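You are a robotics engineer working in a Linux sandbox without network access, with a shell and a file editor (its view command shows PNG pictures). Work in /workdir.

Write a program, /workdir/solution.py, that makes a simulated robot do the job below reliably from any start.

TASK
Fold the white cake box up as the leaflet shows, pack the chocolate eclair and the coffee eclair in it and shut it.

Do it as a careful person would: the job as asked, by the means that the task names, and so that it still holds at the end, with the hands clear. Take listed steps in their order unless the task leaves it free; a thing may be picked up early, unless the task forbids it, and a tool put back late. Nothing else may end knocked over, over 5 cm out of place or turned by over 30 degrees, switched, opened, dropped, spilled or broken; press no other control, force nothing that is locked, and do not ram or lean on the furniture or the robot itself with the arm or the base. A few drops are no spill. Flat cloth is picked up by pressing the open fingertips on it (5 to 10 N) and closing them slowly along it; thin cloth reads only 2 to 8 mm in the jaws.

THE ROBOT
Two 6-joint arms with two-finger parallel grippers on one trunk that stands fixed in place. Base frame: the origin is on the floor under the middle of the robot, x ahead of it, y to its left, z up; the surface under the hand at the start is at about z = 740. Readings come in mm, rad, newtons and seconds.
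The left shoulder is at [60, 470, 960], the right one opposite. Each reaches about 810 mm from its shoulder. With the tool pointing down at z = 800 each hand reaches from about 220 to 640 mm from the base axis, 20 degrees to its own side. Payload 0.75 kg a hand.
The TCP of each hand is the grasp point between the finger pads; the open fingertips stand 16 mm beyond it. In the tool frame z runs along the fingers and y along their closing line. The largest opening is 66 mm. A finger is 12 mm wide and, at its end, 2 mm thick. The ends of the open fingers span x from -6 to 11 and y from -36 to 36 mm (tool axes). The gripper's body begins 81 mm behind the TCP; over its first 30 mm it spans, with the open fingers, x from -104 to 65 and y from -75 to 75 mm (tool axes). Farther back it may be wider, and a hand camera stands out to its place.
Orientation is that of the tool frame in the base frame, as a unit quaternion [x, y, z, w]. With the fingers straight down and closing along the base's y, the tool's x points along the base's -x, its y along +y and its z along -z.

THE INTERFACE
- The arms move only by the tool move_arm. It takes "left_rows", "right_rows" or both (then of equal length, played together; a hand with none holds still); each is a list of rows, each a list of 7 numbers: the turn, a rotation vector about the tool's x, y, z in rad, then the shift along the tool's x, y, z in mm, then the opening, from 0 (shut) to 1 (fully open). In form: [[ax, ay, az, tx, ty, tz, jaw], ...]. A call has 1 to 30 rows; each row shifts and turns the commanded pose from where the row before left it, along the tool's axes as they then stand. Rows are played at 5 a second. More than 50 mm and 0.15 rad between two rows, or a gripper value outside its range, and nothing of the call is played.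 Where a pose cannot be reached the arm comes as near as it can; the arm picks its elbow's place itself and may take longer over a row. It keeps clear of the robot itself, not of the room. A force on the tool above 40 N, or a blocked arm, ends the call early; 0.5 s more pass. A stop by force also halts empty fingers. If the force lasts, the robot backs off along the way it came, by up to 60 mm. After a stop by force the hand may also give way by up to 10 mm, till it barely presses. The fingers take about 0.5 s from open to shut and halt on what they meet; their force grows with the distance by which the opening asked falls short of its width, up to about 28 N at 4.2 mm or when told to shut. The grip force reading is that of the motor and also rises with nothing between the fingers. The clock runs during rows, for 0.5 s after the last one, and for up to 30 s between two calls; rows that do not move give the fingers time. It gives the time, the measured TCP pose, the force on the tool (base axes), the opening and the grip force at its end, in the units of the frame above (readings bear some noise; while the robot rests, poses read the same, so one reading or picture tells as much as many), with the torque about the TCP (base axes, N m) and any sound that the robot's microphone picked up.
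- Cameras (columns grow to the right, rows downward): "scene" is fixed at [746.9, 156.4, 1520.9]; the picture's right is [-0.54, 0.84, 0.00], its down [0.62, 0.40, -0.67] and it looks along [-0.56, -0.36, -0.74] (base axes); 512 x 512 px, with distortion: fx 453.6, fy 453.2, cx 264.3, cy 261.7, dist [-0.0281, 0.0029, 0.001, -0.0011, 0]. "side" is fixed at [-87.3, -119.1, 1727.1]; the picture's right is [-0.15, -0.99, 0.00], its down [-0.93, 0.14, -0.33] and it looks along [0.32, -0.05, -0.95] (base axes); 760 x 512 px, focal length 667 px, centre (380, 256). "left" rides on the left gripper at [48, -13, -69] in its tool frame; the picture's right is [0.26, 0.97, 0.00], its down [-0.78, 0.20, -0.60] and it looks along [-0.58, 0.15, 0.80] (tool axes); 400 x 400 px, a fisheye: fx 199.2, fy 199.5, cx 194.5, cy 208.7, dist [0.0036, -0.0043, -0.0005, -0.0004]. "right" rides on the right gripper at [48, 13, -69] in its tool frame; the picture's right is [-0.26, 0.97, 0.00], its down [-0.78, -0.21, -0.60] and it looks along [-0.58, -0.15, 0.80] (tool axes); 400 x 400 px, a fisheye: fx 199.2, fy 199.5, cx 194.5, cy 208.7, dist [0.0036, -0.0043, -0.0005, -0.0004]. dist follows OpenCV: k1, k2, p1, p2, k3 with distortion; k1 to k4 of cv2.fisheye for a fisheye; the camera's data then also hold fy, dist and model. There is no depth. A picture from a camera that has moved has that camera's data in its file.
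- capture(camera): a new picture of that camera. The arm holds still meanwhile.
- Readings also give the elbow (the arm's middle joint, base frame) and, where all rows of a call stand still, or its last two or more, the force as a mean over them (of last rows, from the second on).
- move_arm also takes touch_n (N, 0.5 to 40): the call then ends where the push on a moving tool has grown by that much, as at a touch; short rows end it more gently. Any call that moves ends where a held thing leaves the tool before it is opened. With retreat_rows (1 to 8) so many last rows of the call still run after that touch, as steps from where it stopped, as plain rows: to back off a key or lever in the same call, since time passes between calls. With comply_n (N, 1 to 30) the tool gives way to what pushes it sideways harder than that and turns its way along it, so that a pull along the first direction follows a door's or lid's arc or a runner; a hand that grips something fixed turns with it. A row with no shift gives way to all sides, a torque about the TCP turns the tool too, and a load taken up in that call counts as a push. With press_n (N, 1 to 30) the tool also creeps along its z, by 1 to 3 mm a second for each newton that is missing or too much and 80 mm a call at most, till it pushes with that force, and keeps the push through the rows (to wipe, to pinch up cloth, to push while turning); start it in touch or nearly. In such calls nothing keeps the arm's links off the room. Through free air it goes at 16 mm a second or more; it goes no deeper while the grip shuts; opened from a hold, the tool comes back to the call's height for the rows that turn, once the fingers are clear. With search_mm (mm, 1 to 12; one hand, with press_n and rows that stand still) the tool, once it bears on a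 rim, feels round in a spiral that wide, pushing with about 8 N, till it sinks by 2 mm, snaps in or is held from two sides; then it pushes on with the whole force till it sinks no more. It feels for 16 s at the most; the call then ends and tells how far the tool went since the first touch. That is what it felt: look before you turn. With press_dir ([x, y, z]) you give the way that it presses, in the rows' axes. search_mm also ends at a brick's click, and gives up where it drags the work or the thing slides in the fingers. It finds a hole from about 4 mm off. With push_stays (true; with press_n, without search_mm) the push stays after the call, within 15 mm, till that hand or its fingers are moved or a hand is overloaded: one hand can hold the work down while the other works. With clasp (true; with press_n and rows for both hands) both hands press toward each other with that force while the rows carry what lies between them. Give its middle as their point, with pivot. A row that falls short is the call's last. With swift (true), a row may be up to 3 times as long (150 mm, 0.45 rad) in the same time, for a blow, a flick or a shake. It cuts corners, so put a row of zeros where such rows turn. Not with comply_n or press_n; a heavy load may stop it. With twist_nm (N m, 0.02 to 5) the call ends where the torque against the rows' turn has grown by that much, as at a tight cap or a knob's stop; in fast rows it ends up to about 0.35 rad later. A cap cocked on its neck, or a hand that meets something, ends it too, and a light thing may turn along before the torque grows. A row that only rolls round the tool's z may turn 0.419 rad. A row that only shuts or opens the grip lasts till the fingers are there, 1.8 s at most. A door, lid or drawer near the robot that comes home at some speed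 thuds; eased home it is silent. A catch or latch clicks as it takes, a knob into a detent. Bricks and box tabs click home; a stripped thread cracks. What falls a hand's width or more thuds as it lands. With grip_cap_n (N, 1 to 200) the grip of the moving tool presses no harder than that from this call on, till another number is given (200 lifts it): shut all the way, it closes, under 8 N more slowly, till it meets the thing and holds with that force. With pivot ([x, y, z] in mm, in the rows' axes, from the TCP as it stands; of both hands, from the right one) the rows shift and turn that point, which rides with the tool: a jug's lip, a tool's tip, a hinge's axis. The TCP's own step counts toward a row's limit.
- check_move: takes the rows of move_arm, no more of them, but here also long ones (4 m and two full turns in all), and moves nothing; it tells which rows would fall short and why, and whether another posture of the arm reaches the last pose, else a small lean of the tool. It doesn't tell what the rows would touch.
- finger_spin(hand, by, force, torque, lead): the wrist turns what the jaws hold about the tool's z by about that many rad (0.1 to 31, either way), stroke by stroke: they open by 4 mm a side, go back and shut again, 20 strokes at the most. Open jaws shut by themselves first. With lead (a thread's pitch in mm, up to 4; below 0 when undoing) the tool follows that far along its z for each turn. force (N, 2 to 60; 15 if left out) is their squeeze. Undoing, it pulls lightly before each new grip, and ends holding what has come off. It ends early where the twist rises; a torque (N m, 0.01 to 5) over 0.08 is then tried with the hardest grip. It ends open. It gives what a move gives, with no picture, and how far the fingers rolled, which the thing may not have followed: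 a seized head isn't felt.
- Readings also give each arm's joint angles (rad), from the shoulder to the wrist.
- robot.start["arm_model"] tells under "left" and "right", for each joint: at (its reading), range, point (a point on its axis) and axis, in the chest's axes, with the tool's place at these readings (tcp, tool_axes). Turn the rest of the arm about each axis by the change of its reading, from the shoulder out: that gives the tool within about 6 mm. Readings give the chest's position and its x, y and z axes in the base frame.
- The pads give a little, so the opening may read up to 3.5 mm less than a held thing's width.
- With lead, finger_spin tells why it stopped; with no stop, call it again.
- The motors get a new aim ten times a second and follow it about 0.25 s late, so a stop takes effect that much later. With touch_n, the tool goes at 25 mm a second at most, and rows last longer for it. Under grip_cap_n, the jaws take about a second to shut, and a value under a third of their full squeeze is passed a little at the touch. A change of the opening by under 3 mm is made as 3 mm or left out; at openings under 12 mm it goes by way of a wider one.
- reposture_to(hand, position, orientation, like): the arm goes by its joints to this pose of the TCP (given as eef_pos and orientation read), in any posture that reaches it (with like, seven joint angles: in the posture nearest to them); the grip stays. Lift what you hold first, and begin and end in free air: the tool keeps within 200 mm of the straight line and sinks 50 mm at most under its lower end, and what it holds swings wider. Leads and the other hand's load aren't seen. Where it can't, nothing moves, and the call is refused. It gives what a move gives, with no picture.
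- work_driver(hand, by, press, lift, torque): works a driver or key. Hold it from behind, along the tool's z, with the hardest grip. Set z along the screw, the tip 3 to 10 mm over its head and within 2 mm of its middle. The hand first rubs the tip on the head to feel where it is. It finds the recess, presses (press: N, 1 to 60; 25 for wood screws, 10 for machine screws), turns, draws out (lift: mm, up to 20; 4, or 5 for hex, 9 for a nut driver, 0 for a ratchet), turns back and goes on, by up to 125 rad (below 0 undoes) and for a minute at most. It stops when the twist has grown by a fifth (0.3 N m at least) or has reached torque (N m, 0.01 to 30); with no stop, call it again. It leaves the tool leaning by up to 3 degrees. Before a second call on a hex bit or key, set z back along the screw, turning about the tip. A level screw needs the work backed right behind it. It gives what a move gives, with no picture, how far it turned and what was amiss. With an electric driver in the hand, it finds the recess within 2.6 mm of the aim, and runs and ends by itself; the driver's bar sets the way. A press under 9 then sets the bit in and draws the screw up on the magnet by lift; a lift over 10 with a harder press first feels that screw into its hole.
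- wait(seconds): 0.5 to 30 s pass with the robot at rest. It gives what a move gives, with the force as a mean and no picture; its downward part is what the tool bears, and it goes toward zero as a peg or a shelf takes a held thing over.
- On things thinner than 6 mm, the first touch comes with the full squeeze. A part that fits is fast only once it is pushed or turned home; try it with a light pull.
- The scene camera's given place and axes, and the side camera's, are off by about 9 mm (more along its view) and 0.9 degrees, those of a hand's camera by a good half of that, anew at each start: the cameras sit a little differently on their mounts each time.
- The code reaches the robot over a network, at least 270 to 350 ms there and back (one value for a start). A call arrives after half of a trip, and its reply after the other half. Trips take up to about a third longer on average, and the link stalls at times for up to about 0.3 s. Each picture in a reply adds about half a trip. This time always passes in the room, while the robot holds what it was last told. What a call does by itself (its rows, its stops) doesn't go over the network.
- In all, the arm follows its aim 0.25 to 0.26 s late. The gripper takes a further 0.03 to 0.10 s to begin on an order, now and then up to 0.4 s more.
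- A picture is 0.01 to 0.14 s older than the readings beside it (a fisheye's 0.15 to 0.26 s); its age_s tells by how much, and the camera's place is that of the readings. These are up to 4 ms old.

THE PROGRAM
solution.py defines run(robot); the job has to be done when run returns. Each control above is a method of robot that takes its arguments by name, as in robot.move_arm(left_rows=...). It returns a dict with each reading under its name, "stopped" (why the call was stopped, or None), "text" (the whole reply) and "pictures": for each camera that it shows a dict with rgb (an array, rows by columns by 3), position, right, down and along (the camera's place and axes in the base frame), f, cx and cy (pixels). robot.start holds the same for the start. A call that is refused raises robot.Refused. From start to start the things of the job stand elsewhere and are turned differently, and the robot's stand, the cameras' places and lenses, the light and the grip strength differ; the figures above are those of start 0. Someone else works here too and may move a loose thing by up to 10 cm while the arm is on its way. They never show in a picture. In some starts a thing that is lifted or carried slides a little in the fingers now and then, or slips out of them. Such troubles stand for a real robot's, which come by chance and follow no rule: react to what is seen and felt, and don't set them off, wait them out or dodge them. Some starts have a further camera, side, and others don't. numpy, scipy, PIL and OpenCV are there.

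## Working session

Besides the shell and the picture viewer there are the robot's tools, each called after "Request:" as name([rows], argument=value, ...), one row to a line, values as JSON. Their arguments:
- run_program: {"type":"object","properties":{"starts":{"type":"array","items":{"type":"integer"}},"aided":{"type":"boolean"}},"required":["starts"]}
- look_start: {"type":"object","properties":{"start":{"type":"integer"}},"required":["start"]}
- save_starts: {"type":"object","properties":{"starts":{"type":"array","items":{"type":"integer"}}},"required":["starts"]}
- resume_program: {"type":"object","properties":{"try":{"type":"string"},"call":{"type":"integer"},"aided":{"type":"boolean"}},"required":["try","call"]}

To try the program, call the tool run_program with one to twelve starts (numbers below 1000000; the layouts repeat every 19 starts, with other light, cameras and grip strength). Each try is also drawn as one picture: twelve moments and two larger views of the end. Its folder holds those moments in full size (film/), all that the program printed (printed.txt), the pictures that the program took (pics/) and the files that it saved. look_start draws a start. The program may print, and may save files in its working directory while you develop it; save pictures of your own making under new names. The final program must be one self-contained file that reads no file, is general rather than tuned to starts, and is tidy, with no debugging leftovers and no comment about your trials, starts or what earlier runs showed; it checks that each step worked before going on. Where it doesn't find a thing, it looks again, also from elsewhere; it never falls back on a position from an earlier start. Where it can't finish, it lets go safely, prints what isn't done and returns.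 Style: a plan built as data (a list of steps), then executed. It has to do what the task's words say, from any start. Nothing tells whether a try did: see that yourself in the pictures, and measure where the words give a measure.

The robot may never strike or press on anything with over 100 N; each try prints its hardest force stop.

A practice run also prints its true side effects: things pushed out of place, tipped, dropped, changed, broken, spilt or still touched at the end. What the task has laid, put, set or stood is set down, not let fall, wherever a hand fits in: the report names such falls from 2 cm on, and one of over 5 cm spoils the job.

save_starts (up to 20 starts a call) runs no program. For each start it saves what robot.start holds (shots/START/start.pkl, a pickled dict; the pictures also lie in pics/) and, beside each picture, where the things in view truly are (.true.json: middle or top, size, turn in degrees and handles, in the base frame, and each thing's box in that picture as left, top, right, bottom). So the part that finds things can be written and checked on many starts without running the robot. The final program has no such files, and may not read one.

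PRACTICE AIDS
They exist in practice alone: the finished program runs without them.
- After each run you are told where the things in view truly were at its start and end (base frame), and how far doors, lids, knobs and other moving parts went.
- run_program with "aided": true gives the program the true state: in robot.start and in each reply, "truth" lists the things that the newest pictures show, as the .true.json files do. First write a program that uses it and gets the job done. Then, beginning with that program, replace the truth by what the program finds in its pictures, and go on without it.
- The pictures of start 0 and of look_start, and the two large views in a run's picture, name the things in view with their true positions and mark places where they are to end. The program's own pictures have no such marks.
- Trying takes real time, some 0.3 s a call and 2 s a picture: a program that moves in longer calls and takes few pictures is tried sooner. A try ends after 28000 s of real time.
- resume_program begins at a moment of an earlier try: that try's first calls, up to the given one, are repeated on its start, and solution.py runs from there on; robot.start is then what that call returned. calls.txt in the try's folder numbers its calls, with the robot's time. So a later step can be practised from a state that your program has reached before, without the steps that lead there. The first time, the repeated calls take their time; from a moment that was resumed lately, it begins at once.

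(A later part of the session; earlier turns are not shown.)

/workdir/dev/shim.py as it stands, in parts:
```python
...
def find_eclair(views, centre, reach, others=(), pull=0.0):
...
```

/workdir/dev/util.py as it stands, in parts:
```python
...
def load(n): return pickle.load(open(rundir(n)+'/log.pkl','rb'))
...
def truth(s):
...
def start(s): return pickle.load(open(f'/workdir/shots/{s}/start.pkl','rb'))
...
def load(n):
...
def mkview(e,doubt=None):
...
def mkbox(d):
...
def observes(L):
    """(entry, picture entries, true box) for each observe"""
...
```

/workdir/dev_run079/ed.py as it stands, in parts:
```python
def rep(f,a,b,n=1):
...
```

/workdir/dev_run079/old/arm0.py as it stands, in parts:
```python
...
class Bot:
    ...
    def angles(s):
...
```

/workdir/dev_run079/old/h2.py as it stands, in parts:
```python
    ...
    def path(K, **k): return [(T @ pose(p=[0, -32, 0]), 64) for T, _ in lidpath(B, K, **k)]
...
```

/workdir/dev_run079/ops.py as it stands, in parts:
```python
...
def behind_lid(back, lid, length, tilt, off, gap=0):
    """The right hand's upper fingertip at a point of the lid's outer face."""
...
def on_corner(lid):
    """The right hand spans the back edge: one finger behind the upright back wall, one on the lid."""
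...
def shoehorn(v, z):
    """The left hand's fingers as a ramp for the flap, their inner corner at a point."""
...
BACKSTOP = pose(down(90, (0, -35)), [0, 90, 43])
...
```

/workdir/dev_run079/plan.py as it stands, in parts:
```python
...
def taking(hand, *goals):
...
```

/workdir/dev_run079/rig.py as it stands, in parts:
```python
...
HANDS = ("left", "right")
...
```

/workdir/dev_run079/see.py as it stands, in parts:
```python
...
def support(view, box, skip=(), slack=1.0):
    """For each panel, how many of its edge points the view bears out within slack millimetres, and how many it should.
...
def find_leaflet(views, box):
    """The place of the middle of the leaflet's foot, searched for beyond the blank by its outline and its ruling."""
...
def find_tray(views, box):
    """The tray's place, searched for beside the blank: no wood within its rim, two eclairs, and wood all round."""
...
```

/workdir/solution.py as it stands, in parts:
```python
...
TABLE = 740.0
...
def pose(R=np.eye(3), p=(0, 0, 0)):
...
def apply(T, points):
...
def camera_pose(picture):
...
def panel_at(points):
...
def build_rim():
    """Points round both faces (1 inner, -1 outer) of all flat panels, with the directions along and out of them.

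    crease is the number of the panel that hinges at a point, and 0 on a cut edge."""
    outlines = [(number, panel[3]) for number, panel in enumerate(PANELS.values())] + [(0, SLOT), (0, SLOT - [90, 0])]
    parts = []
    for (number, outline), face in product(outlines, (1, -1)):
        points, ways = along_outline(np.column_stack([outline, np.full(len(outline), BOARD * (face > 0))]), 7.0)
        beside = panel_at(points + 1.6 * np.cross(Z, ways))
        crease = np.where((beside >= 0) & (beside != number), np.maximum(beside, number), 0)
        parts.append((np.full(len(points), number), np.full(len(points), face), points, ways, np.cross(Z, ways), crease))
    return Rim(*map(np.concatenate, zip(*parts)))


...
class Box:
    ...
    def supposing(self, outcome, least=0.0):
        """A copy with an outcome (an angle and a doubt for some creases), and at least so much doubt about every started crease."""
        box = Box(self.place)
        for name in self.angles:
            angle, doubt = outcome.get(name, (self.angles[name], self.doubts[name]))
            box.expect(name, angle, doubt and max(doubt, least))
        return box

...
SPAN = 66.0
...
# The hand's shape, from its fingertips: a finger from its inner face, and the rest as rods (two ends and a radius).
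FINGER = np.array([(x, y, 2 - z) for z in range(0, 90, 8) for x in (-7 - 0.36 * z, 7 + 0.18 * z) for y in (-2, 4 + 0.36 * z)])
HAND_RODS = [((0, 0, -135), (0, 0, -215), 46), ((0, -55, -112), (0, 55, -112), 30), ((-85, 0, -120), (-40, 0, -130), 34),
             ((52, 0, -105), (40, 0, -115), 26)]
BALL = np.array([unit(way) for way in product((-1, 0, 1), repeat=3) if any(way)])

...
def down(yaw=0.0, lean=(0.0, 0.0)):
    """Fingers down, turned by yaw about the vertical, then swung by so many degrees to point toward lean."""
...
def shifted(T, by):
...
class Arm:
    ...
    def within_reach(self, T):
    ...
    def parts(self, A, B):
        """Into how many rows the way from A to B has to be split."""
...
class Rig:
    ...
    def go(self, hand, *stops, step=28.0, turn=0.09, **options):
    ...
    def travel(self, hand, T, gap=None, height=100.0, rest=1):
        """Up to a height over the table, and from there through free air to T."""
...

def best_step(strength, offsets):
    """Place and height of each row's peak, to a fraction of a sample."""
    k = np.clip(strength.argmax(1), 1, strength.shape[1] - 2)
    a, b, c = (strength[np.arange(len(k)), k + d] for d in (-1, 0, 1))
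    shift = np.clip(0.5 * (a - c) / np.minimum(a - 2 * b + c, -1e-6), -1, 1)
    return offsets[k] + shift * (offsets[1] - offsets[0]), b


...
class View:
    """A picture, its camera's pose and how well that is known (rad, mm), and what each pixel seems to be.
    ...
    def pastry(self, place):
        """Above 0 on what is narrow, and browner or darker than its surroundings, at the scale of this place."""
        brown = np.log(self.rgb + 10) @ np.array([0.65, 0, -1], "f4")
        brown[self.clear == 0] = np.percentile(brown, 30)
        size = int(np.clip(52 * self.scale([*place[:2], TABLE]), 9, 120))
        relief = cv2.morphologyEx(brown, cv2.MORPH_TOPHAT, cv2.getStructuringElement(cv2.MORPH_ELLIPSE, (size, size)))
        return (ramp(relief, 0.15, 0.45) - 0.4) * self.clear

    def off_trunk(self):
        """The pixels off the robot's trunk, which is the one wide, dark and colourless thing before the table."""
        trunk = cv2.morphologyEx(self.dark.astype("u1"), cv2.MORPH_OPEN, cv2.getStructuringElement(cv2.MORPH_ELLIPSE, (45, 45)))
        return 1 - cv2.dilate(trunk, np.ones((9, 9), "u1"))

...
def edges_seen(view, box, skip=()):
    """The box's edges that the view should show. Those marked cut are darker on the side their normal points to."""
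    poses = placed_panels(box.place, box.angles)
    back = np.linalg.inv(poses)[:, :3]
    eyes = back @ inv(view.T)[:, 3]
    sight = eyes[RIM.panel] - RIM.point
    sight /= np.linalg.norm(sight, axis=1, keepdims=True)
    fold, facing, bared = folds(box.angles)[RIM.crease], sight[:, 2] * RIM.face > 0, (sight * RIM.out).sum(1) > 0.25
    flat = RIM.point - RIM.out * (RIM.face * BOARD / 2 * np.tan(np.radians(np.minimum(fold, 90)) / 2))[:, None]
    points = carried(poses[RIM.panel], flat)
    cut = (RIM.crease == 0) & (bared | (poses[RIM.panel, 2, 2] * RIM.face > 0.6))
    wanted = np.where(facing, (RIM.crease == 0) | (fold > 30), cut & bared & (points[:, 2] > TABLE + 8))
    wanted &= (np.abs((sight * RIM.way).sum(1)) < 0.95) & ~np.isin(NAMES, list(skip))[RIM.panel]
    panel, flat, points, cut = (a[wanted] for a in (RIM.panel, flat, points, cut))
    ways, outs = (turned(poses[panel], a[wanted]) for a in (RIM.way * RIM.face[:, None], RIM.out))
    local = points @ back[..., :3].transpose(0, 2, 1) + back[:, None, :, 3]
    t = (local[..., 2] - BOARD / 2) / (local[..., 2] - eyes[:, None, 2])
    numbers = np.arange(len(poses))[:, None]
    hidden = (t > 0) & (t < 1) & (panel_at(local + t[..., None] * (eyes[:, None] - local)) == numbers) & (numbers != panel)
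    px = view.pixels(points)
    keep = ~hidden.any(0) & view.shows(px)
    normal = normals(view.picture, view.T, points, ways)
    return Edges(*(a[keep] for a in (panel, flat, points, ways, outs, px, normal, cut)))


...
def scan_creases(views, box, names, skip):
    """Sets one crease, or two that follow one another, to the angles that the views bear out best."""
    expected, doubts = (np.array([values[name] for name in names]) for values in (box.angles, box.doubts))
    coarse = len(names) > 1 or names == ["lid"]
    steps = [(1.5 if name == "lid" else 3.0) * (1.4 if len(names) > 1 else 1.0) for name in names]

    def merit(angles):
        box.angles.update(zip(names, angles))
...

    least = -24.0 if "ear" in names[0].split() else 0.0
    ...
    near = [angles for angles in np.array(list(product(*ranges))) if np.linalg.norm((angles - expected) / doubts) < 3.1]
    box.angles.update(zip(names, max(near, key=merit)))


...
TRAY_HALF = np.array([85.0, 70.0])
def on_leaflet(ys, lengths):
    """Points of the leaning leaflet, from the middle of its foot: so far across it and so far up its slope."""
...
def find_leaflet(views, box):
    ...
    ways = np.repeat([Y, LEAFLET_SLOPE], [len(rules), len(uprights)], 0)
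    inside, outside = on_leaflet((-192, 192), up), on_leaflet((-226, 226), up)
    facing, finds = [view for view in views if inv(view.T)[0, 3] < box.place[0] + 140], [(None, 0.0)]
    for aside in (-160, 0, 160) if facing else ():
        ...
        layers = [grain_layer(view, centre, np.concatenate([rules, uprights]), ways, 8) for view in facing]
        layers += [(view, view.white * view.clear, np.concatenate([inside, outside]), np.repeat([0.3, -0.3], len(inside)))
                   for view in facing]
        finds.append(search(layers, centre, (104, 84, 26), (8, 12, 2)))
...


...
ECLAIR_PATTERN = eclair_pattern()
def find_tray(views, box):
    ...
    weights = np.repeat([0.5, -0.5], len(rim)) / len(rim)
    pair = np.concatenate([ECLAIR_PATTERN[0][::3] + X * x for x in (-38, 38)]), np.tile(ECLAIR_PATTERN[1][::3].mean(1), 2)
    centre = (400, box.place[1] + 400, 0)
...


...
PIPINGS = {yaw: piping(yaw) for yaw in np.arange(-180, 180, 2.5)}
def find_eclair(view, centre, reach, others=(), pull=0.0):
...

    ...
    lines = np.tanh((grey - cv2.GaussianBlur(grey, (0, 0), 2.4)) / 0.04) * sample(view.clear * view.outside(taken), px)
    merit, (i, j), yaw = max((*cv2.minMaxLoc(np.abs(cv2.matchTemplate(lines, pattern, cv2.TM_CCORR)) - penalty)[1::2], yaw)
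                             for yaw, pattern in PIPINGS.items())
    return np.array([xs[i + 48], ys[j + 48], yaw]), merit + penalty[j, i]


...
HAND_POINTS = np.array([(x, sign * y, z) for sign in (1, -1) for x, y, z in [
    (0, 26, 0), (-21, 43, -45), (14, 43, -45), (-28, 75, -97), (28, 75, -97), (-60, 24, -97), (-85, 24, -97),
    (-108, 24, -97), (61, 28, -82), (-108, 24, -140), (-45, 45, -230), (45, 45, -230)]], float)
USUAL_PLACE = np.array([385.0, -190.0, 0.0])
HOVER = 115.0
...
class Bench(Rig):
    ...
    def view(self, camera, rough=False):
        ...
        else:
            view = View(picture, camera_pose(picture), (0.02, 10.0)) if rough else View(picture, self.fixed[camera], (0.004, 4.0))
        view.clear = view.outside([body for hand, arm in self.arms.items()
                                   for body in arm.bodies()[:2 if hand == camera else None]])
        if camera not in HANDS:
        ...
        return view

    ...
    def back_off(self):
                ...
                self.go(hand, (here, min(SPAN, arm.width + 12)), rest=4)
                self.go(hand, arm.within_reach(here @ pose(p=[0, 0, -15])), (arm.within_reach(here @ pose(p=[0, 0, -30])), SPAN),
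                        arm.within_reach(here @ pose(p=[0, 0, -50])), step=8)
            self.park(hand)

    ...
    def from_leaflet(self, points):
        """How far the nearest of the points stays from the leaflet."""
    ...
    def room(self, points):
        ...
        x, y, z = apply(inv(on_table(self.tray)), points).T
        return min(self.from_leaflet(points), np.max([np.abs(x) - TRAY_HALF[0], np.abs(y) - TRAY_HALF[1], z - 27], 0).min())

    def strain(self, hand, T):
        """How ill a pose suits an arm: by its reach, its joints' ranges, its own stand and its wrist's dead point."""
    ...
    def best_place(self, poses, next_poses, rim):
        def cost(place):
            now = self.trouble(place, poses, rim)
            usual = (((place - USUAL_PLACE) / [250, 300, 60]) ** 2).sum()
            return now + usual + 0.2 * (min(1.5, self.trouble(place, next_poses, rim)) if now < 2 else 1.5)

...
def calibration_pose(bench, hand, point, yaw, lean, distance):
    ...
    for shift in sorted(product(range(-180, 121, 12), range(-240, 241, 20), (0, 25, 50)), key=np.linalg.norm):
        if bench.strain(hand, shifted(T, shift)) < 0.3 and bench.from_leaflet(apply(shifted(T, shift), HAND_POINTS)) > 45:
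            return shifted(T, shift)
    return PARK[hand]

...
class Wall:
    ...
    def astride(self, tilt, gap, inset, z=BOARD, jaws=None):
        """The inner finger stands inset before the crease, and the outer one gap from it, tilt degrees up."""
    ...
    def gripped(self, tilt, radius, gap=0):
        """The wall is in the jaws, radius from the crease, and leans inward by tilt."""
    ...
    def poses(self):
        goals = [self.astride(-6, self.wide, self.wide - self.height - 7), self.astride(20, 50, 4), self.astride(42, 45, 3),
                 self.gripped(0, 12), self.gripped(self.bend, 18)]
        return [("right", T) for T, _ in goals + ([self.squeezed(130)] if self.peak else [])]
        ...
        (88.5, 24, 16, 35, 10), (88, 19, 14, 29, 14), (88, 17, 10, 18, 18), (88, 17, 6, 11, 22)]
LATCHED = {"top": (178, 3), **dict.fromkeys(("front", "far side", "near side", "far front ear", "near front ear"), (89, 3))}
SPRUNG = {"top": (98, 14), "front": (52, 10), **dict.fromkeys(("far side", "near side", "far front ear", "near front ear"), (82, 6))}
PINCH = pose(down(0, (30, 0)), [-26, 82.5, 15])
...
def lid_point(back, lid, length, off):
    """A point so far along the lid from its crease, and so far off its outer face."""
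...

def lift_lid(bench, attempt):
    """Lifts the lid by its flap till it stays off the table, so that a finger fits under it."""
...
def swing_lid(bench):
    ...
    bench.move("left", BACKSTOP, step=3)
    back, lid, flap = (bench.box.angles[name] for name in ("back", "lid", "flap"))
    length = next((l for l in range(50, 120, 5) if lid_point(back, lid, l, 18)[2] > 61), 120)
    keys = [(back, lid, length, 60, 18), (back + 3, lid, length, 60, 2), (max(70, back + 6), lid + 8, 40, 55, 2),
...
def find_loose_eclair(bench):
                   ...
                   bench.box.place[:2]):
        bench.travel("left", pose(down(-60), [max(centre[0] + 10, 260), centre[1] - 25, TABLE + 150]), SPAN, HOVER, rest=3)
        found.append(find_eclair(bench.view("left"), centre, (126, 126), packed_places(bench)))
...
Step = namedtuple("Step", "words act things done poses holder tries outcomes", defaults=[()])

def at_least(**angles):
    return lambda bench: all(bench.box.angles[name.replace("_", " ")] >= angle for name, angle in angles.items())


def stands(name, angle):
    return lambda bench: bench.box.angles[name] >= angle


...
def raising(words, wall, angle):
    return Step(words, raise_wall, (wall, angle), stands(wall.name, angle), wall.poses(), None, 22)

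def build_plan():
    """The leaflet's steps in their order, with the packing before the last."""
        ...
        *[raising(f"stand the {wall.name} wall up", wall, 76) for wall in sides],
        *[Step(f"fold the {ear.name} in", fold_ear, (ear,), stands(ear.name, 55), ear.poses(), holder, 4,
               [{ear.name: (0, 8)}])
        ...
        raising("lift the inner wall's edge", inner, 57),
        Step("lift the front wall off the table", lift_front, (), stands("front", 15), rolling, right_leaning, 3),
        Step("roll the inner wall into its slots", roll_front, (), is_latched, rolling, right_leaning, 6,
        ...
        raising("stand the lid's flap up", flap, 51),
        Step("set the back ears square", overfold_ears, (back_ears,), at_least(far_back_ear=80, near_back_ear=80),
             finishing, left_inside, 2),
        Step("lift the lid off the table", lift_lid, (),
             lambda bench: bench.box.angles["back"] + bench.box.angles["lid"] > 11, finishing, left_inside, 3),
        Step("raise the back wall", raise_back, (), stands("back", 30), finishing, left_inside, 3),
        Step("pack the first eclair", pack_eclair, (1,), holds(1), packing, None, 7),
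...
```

```bash
cd /workdir/dev && python - <<'E'
exec(open('/workdir/dev/ed.py').read())
rep('model','''        parts.append((np.full(len(points), number), np.full(len(points), face), points, ways, np.cross(Z, ways), crease))''',
'''        ones = np.ones(len(points), int)
        parts.append((number * ones, face * ones, points, ways, np.cross(Z, ways), crease))''')
rep('model','''"""A copy with an outcome (an angle and a doubt for some creases), and at least so much doubt about every started crease."""''',
'''"""A copy with an outcome (an angle and a doubt for some creases); each doubt above 0 is at least so large."""''')
rep('rig','''FINGER = np.array([(x, y, 2 - z) for z in range(0, 90, 8) for x in (-7 - 0.36 * z, 7 + 0.18 * z) for y in (-2, 4 + 0.36 * z)])
HAND_RODS = [((0, 0, -135), (0, 0, -215), 46), ((0, -55, -112), (0, 55, -112), 30), ((-85, 0, -120), (-40, 0, -130), 34),
             ((52, 0, -105), (40, 0, -115), 26)]''','''FINGER = np.array([(x, y, 2 - z) for z in range(0, 90, 8)
                   for x in (-7 - 0.36 * z, 7 + 0.18 * z) for y in (-2, 4 + 0.36 * z)])
HAND_RODS = [((0, 0, -135), (0, 0, -215), 46), ((0, -55, -112), (0, 55, -112), 30),
             ((-85, 0, -120), (-40, 0, -130), 34), ((52, 0, -105), (40, 0, -115), 26)]''')
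rep('see','''        relief = cv2.morphologyEx(brown, cv2.MORPH_TOPHAT, cv2.getStructuringElement(cv2.MORPH_ELLIPSE, (size, size)))''',
'''        relief = cv2.morphologyEx(brown, cv2.MORPH_TOPHAT, disc(size))''')
rep('see','''cv2.MORPH_OPEN, cv2.getStructuringElement(cv2.MORPH_ELLIPSE, (45, 45)))''','''cv2.MORPH_OPEN, disc(45))''')
rep('see','''def best_step(''','''def disc(size):
    return cv2.getStructuringElement(cv2.MORPH_ELLIPSE, (size, size))


def best_step(''')
rep('see','''    hidden = (t > 0) & (t < 1) & (panel_at(local + t[..., None] * (eyes[:, None] - local)) == numbers) & (numbers != panel)''',
'''    crossed = panel_at(local + t[..., None] * (eyes[:, None] - local))
    hidden = (t > 0) & (t < 1) & (crossed == numbers) & (numbers != panel)''')
rep('see','''    inside, outside = on_leaflet((-192, 192), up), on_leaflet((-226, 226), up)
''','''    margins = np.concatenate([on_leaflet((-192, 192), up), on_leaflet((-226, 226), up)])
''')
rep('see','''        layers += [(view, view.white * view.clear, np.concatenate([inside, outside]), np.repeat([0.3, -0.3], len(inside)))
                   for view in facing]''','''        layers += [(view, view.white * view.clear, margins, np.repeat([0.3, -0.3], 2 * len(up))) for view in facing]''')
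rep('see','''    pair = np.concatenate([ECLAIR_PATTERN[0][::3] + X * x for x in (-38, 38)]), np.tile(ECLAIR_PATTERN[1][::3].mean(1), 2)''',
'''    eclair, shares = (part[::3] for part in ECLAIR_PATTERN)
    pair = np.concatenate([eclair + X * x for x in (-38, 38)]), np.tile(shares.mean(1), 2)''')
rep('see','''    merit, (i, j), yaw = max((*cv2.minMaxLoc(np.abs(cv2.matchTemplate(lines, pattern, cv2.TM_CCORR)) - penalty)[1::2], yaw)
                             for yaw, pattern in PIPINGS.items())''','''    matches = ((np.abs(cv2.matchTemplate(lines, pattern, cv2.TM_CCORR)), yaw) for yaw, pattern in PIPINGS.items())
    merit, (i, j), yaw = max((*cv2.minMaxLoc(match - penalty)[1::2], yaw) for match, yaw in matches)''')
rep('see','max(near, key=merit)))','max(near, key=merit, default=expected)))')
rep('job','''        else:
            view = View(picture, camera_pose(picture), (0.02, 10.0)) if rough else View(picture, self.fixed[camera], (0.004, 4.0))
''','''        elif rough:
            view = View(picture, camera_pose(picture), (0.02, 10.0))
        else:
            view = View(picture, self.fixed[camera], (0.004, 4.0))
''')
rep('job','''                self.go(hand, arm.within_reach(here @ pose(p=[0, 0, -15])), (arm.within_reach(here @ pose(p=[0, 0, -30])), SPAN),
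                        arm.within_reach(here @ pose(p=[0, 0, -50])), step=8)''','''                back = [arm.within_reach(here @ pose(p=-distance * Z)) for distance in (15, 30, 50)]
                self.go(hand, back[0], (back[1], SPAN), back[2], step=8)''')
rep('job','''        return min(self.from_leaflet(points), np.max([np.abs(x) - TRAY_HALF[0], np.abs(y) - TRAY_HALF[1], z - 27], 0).min())''',
'''        from_tray = np.max([np.abs(x) - TRAY_HALF[0], np.abs(y) - TRAY_HALF[1], z - 27], 0).min()
        return min(self.from_leaflet(points), from_tray)''')
rep('job','''        if bench.strain(hand, shifted(T, shift)) < 0.3 and bench.from_leaflet(apply(shifted(T, shift), HAND_POINTS)) > 45:
            return shifted(T, shift)''','''        near = shifted(T, shift)
        if bench.strain(hand, near) < 0.3 and bench.from_leaflet(apply(near, HAND_POINTS)) > 45:
            return near''')
rep('job','USUAL_PLACE = np.array([385.0, -190.0, 0.0])','# The middle of the part of the table that both hands reach.\nWORK_PLACE = np.array([385.0, -190.0, 0.0])')
rep('job','''            usual = (((place - USUAL_PLACE) / [250, 300, 60]) ** 2).sum()
            return now + usual +''','''            aside = (((place - WORK_PLACE) / [250, 300, 60]) ** 2).sum()
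            return now + aside +''')
rep('job','USUAL_PLACE','WORK_PLACE')
rep('ops','''        goals = [self.astride(-6, self.wide, self.wide - self.height - 7), self.astride(20, 50, 4), self.astride(42, 45, 3),
                 self.gripped(0, 12), self.gripped(self.bend, 18)]''','''        goals = [self.astride(-6, self.wide, self.wide - self.height - 7), self.astride(20, 50, 4),
                 self.astride(42, 45, 3), self.gripped(0, 12), self.gripped(self.bend, 18)]''')
rep('ops','''LATCHED = {"top": (178, 3), **dict.fromkeys(("front", "far side", "near side", "far front ear", "near front ear"), (89, 3))}
SPRUNG = {"top": (98, 14), "front": (52, 10), **dict.fromkeys(("far side", "near side", "far front ear", "near front ear"), (82, 6))}''',
'''HELD_BY_ROLL = ("far side", "near side", "far front ear", "near front ear")
LATCHED = {"top": (178, 3), "front": (89, 3), **dict.fromkeys(HELD_BY_ROLL, (89, 3))}
SPRUNG = {"top": (98, 14), "front": (52, 10), **dict.fromkeys(HELD_BY_ROLL, (82, 6))}''')
rep('ops','''        bench.travel("left", pose(down(-60), [max(centre[0] + 10, 260), centre[1] - 25, TABLE + 150]), SPAN, HOVER, rest=3)''',
'''        lookout = pose(down(-60), [max(centre[0] + 10, 260), centre[1] - 25, TABLE + 150])
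        bench.travel("left", lookout, SPAN, HOVER, rest=3)''')
rep('ops','''    back, lid, flap = (bench.box.angles[name] for name in ("back", "lid", "flap"))
    length = next((l for l in range(50, 120, 5) if lid_point(back, lid, l, 18)[2] > 61), 120)''',
'''    back, lid = bench.box.angles["back"], bench.box.angles["lid"]
    length = next((length for length in range(50, 120, 5) if lid_point(back, lid, length, 18)[2] > 61), 120)''')
rep('plan','''def at_least(**angles):
    return lambda bench: all(bench.box.angles[name.replace("_", " ")] >= angle for name, angle in angles.items())


def stands(name, angle):
    return lambda bench: bench.box.angles[name] >= angle
''','''def stands(angle, *names):
    return lambda bench: all(bench.box.angles[name] >= angle for name in names)
''')
rep('plan','stands(wall.name, angle)','stands(angle, wall.name)')
rep('plan','stands(ear.name, 55)','stands(55, ear.name)')
rep('plan','''lift_front, (), stands("front", 15), rolling, right_leaning, 3),''','''lift_front, (), stands(15, "front"), rolling, right_leaning, 3),''')
rep('plan','at_least(far_back_ear=80, near_back_ear=80)','stands(80, "far back ear", "near back ear")')
rep('plan','stands("back", 30)','stands(30, "back")')
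rep('plan','''        Step("lift the lid off the table", lift_lid, (),
             lambda bench: bench.box.angles["back"] + bench.box.angles["lid"] > 11, finishing, left_inside, 3),''',
'''        Step("lift the lid off the table", lift_lid, (), is_lifted, finishing, left_inside, 3),''')
rep('ops','''def lift_lid(bench, attempt):''','''def is_lifted(bench):
    return bench.box.angles["back"] + bench.box.angles["lid"] > 11


def lift_lid(bench, attempt):''')
E
python mk.py final; cd /workdir; awk 'length>120{print FILENAME":"FNR": "length": "$0}' dev/{kin,cam,model,rig,see,calib,job,ops,plan}.py; grep -n "USUAL\|at_least\|open(\|pickle\|truth" solution.py; head -20 solution.py; python - <<'E'
import sys; sys.path.insert(0,'/workdir')
import solution as s, numpy as np
old={}
exec(''.join(open(f'/workdir/dev_run079/{p}.py').read() for p in 'kin cam model rig see calib job ops plan'.split()),old)
for a,b in zip(s.RIM,old['RIM']): assert np.array_equal(a,b) and a.dtype==b.dtype
assert s.LATCHED==old['LATCHED'] and s.SPRUNG==old['SPRUNG']
print([st.words for st in s.build_plan()])
E
rm -rf /workdir/__pycache__
```

```text
dev/plan.py:45: 125:     shutting = taking("left", BACKSTOP, shoehorn(69, 55)) + taking("right", behind_lid(42, 9, 50, 60, 18, 64), on_corner(84))
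"""Folds the cake box as its leaflet shows, packs the two eclairs in it and shuts it.

The arms and cameras are first calibrated on the flat blank. From then on a model of the box, with an angle for each
crease, is fitted to the pictures before and after every attempt at a step, and a step is repeated till it is seen to
be done. The plan, a list of steps, is at the end of the file. Lengths are in millimetres and forces in newtons.
"""
import re
from collections import namedtuple
from copy import copy
from itertools import product

import cv2
import numpy as np
from scipy.spatial.distance import cdist
from scipy.spatial.transform import Rotation

# ---------------------------------------------------------------- geometry and kinematics

TABLE = 740.0
HAND_LENGTH = 199.7
['find the things and calibrate', 'stand the far side wall up', 'stand the near side wall up', 'fold the far back ear in', 'fold the near back ear in', 'fold the far front ear in', 'fold the near front ear in', "lift the inner wall's edge", 'lift the front wall off the table', 'roll the inner wall into its slots', "stand the lid's far wing up", "stand the lid's near wing up", "stand the lid's flap up", 'set the back ears square', 'lift the lid off the table', 'raise the back wall', 'pack the first eclair', 'pack the second eclair', 'shut the lid']
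```

```bash
cd /workdir/dev && python - <<'E'
exec(open('/workdir/dev/ed.py').read())
rep('plan','''    shutting = taking("left", BACKSTOP, shoehorn(69, 55)) + taking("right", behind_lid(42, 9, 50, 60, 18, 64), on_corner(84))''',
'''    shutting = (taking("left", BACKSTOP, shoehorn(69, 55))
                + taking("right", behind_lid(42, 9, 50, 60, 18, 64), on_corner(84)))''')
E
python mk.py final; cat > eq.py <<'E'
exec(open('/workdir/dev/util.py').read())
old={}
exec(''.join(open(f'/workdir/dev_run079/{p}.py').read() for p in 'kin cam model rig see calib job ops plan'.split()),old)
L=load('79.146'); P=[e for e in L if e['kind']=='pic']
first=[e for e in P if e['tray'] is None or e['n']<50][-6:-1]
e0=[e for e in L if e['kind']=='attempt'][1]
vs=[mkview(e) for e in P if any(s.startswith('survey') for s in e['stack'][:5]) and e['fixed'] and e['cam'] in e['fixed'] or e['cam'] in HANDS and 40<e['n']<47][:4]
box=mkbox(e0['box'])
print(len(vs),find_leaflet(vs,box),old['find_leaflet'](vs,box)); print(find_tray(vs,box),old['find_tray'](vs,box))
for i,e in enumerate(L):
    if e['kind']=='eclair':
        v=mkview(L[i-1] if L[i-1]['kind']=='pic' else L[i-2]); print(find_eclair(v,*e['args'],0.004),old['find_eclair'](v,*e['args'],0.004))
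for e,ps,t in observes(L)[::15]:
    v=mkview(ps[0]); b=mkbox(e['box']); print(np.array_equal(support(v,b),old['support'](v,b)),end=' ')
zs=[]
for s in range(38):
    st=start(s); t=truth(s); b=[v for k,v in t.items() if k=='white cake box']
    zs.append((round(st['chest position'][2],1),*np.round(st['chest position'][:2]),[round(v['centre'][2]) for k,v in t.items() if 'tray' in k]))
print(set(map(str,zs)))
E
python eq.py
```

```text
4 (array([ 527.8, -160.3,   -7.3]), np.float64(65.38387948716236)) (array([ 527.8, -160.3,   -7.3]), np.float64(65.38387948716236))
(array([386.7, 206.4,  21.3]), np.float64(0.46659334818824866)) (array([386.7, 206.4,  21.3]), np.float64(0.46659334818824866))
(array([349.4, -88. , -25. ]), np.float64(0.049659259617328644)) (array([349.4, -88. , -25. ]), np.float64(0.049659259617328644))
(array([349.4, -88. , -25. ]), np.float64(0.049659259617328644)) (array([349.4, -88. , -25. ]), np.float64(0.049659259617328644))
(array([422.7, 219.4,  20. ]), np.float64(0.8234398365020752)) (array([422.7, 219.4,  20. ]), np.float64(0.8234398365020752))
(array([422.7, 217.4,  22.5]), np.float64(0.6936439275741577)) (array([422.7, 217.4,  22.5]), np.float64(0.6936439275741577))
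(array([422.7, 218.4,  22.5]), np.float64(0.6513054966926575)) (array([422.7, 218.4,  22.5]), np.float64(0.6513054966926575))
(array([317.8, -95.9,  10. ]), np.float64(0.7732337117195129)) (array([317.8, -95.9,  10. ]), np.float64(0.7732337117195129))
(array([349.8, -84.9, -25. ]), np.float64(0.07214298844337463)) (array([349.8, -84.9, -25. ]), np.float64(0.07214298844337463))
(array([316.8, -95.9,  10. ]), np.float64(0.7965067625045776)) (array([316.8, -95.9,  10. ]), np.float64(0.7965067625045776))
(array([349.8, -85.9, -25. ]), np.float64(0.07658057659864426)) (array([349.8, -85.9, -25. ]), np.float64(0.07658057659864426))
(array([349.7, 191.4,  20. ]), np.float64(0.758124589920044)) (array([349.7, 191.4,  20. ]), np.float64(0.758124589920044))
(array([351.7, 191.4,  22.5]), np.float64(0.8058054447174072)) (array([351.7, 191.4,  22.5]), np.float64(0.8058054447174072))
(array([352.7, 191.4,  20. ]), np.float64(0.7301832437515259)) (array([352.7, 191.4,  20. ]), np.float64(0.7301832437515259))
(array([317.3, -97.4,  10. ]), np.float64(0.7931687235832214)) (array([317.3, -97.4,  10. ]), np.float64(0.7931687235832214))
(array([379.3, -88.4,  12.5]), np.float64(0.767027735710144)) (array([379.3, -88.4,  12.5]), np.float64(0.767027735710144))
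True True True True True True {'(959.8, np.float64(-0.0), np.float64(0.0), [745])', '(960.1, np.float64(-0.0), np.float64(0.0), [745])', '(960.0, np.float64(0.0), np.float64(-0.0), [745])', '(960.1, np.float64(0.0), np.float64(-0.0), [745])', '(960.0, np.float64(-0.0), np.float64(-0.0), [])', '(959.8, np.float64(0.0), np.float64(0.0), [])', '(960.0, np.float64(0.0), np.float64(0.0), [])', '(960.0, np.float64(0.0), np.float64(0.0), [745])', '(960.0, np.float64(-0.0), np.float64(-0.0), [745])', '(960.1, np.float64(-0.0), np.float64(-0.0), [745])', '(959.9, np.float64(-0.0), np.float64(0.0), [745])', '(959.9, np.float64(0.0), np.float64(0.0), [])', '(960.2, np.float64(0.0), np.float64(0.0), [745])', '(960.1, np.float64(0.0), np.float64(0.0), [745])', '(959.9, np.float64(-0.0), np.float64(-0.0), [745])', '(960.2, np.float64(-0.0), np.float64(-0.0), [745])', '(960.0, np.float64(-0.0), np.float64(0.0), [745])', '(959.9, np.float64(0.0), np.float64(-0.0), [745])'}
```

```bash
cd /workdir && cp solution.py final_v1.py; grep -c "development shim" solution.py
```

```text
0
```

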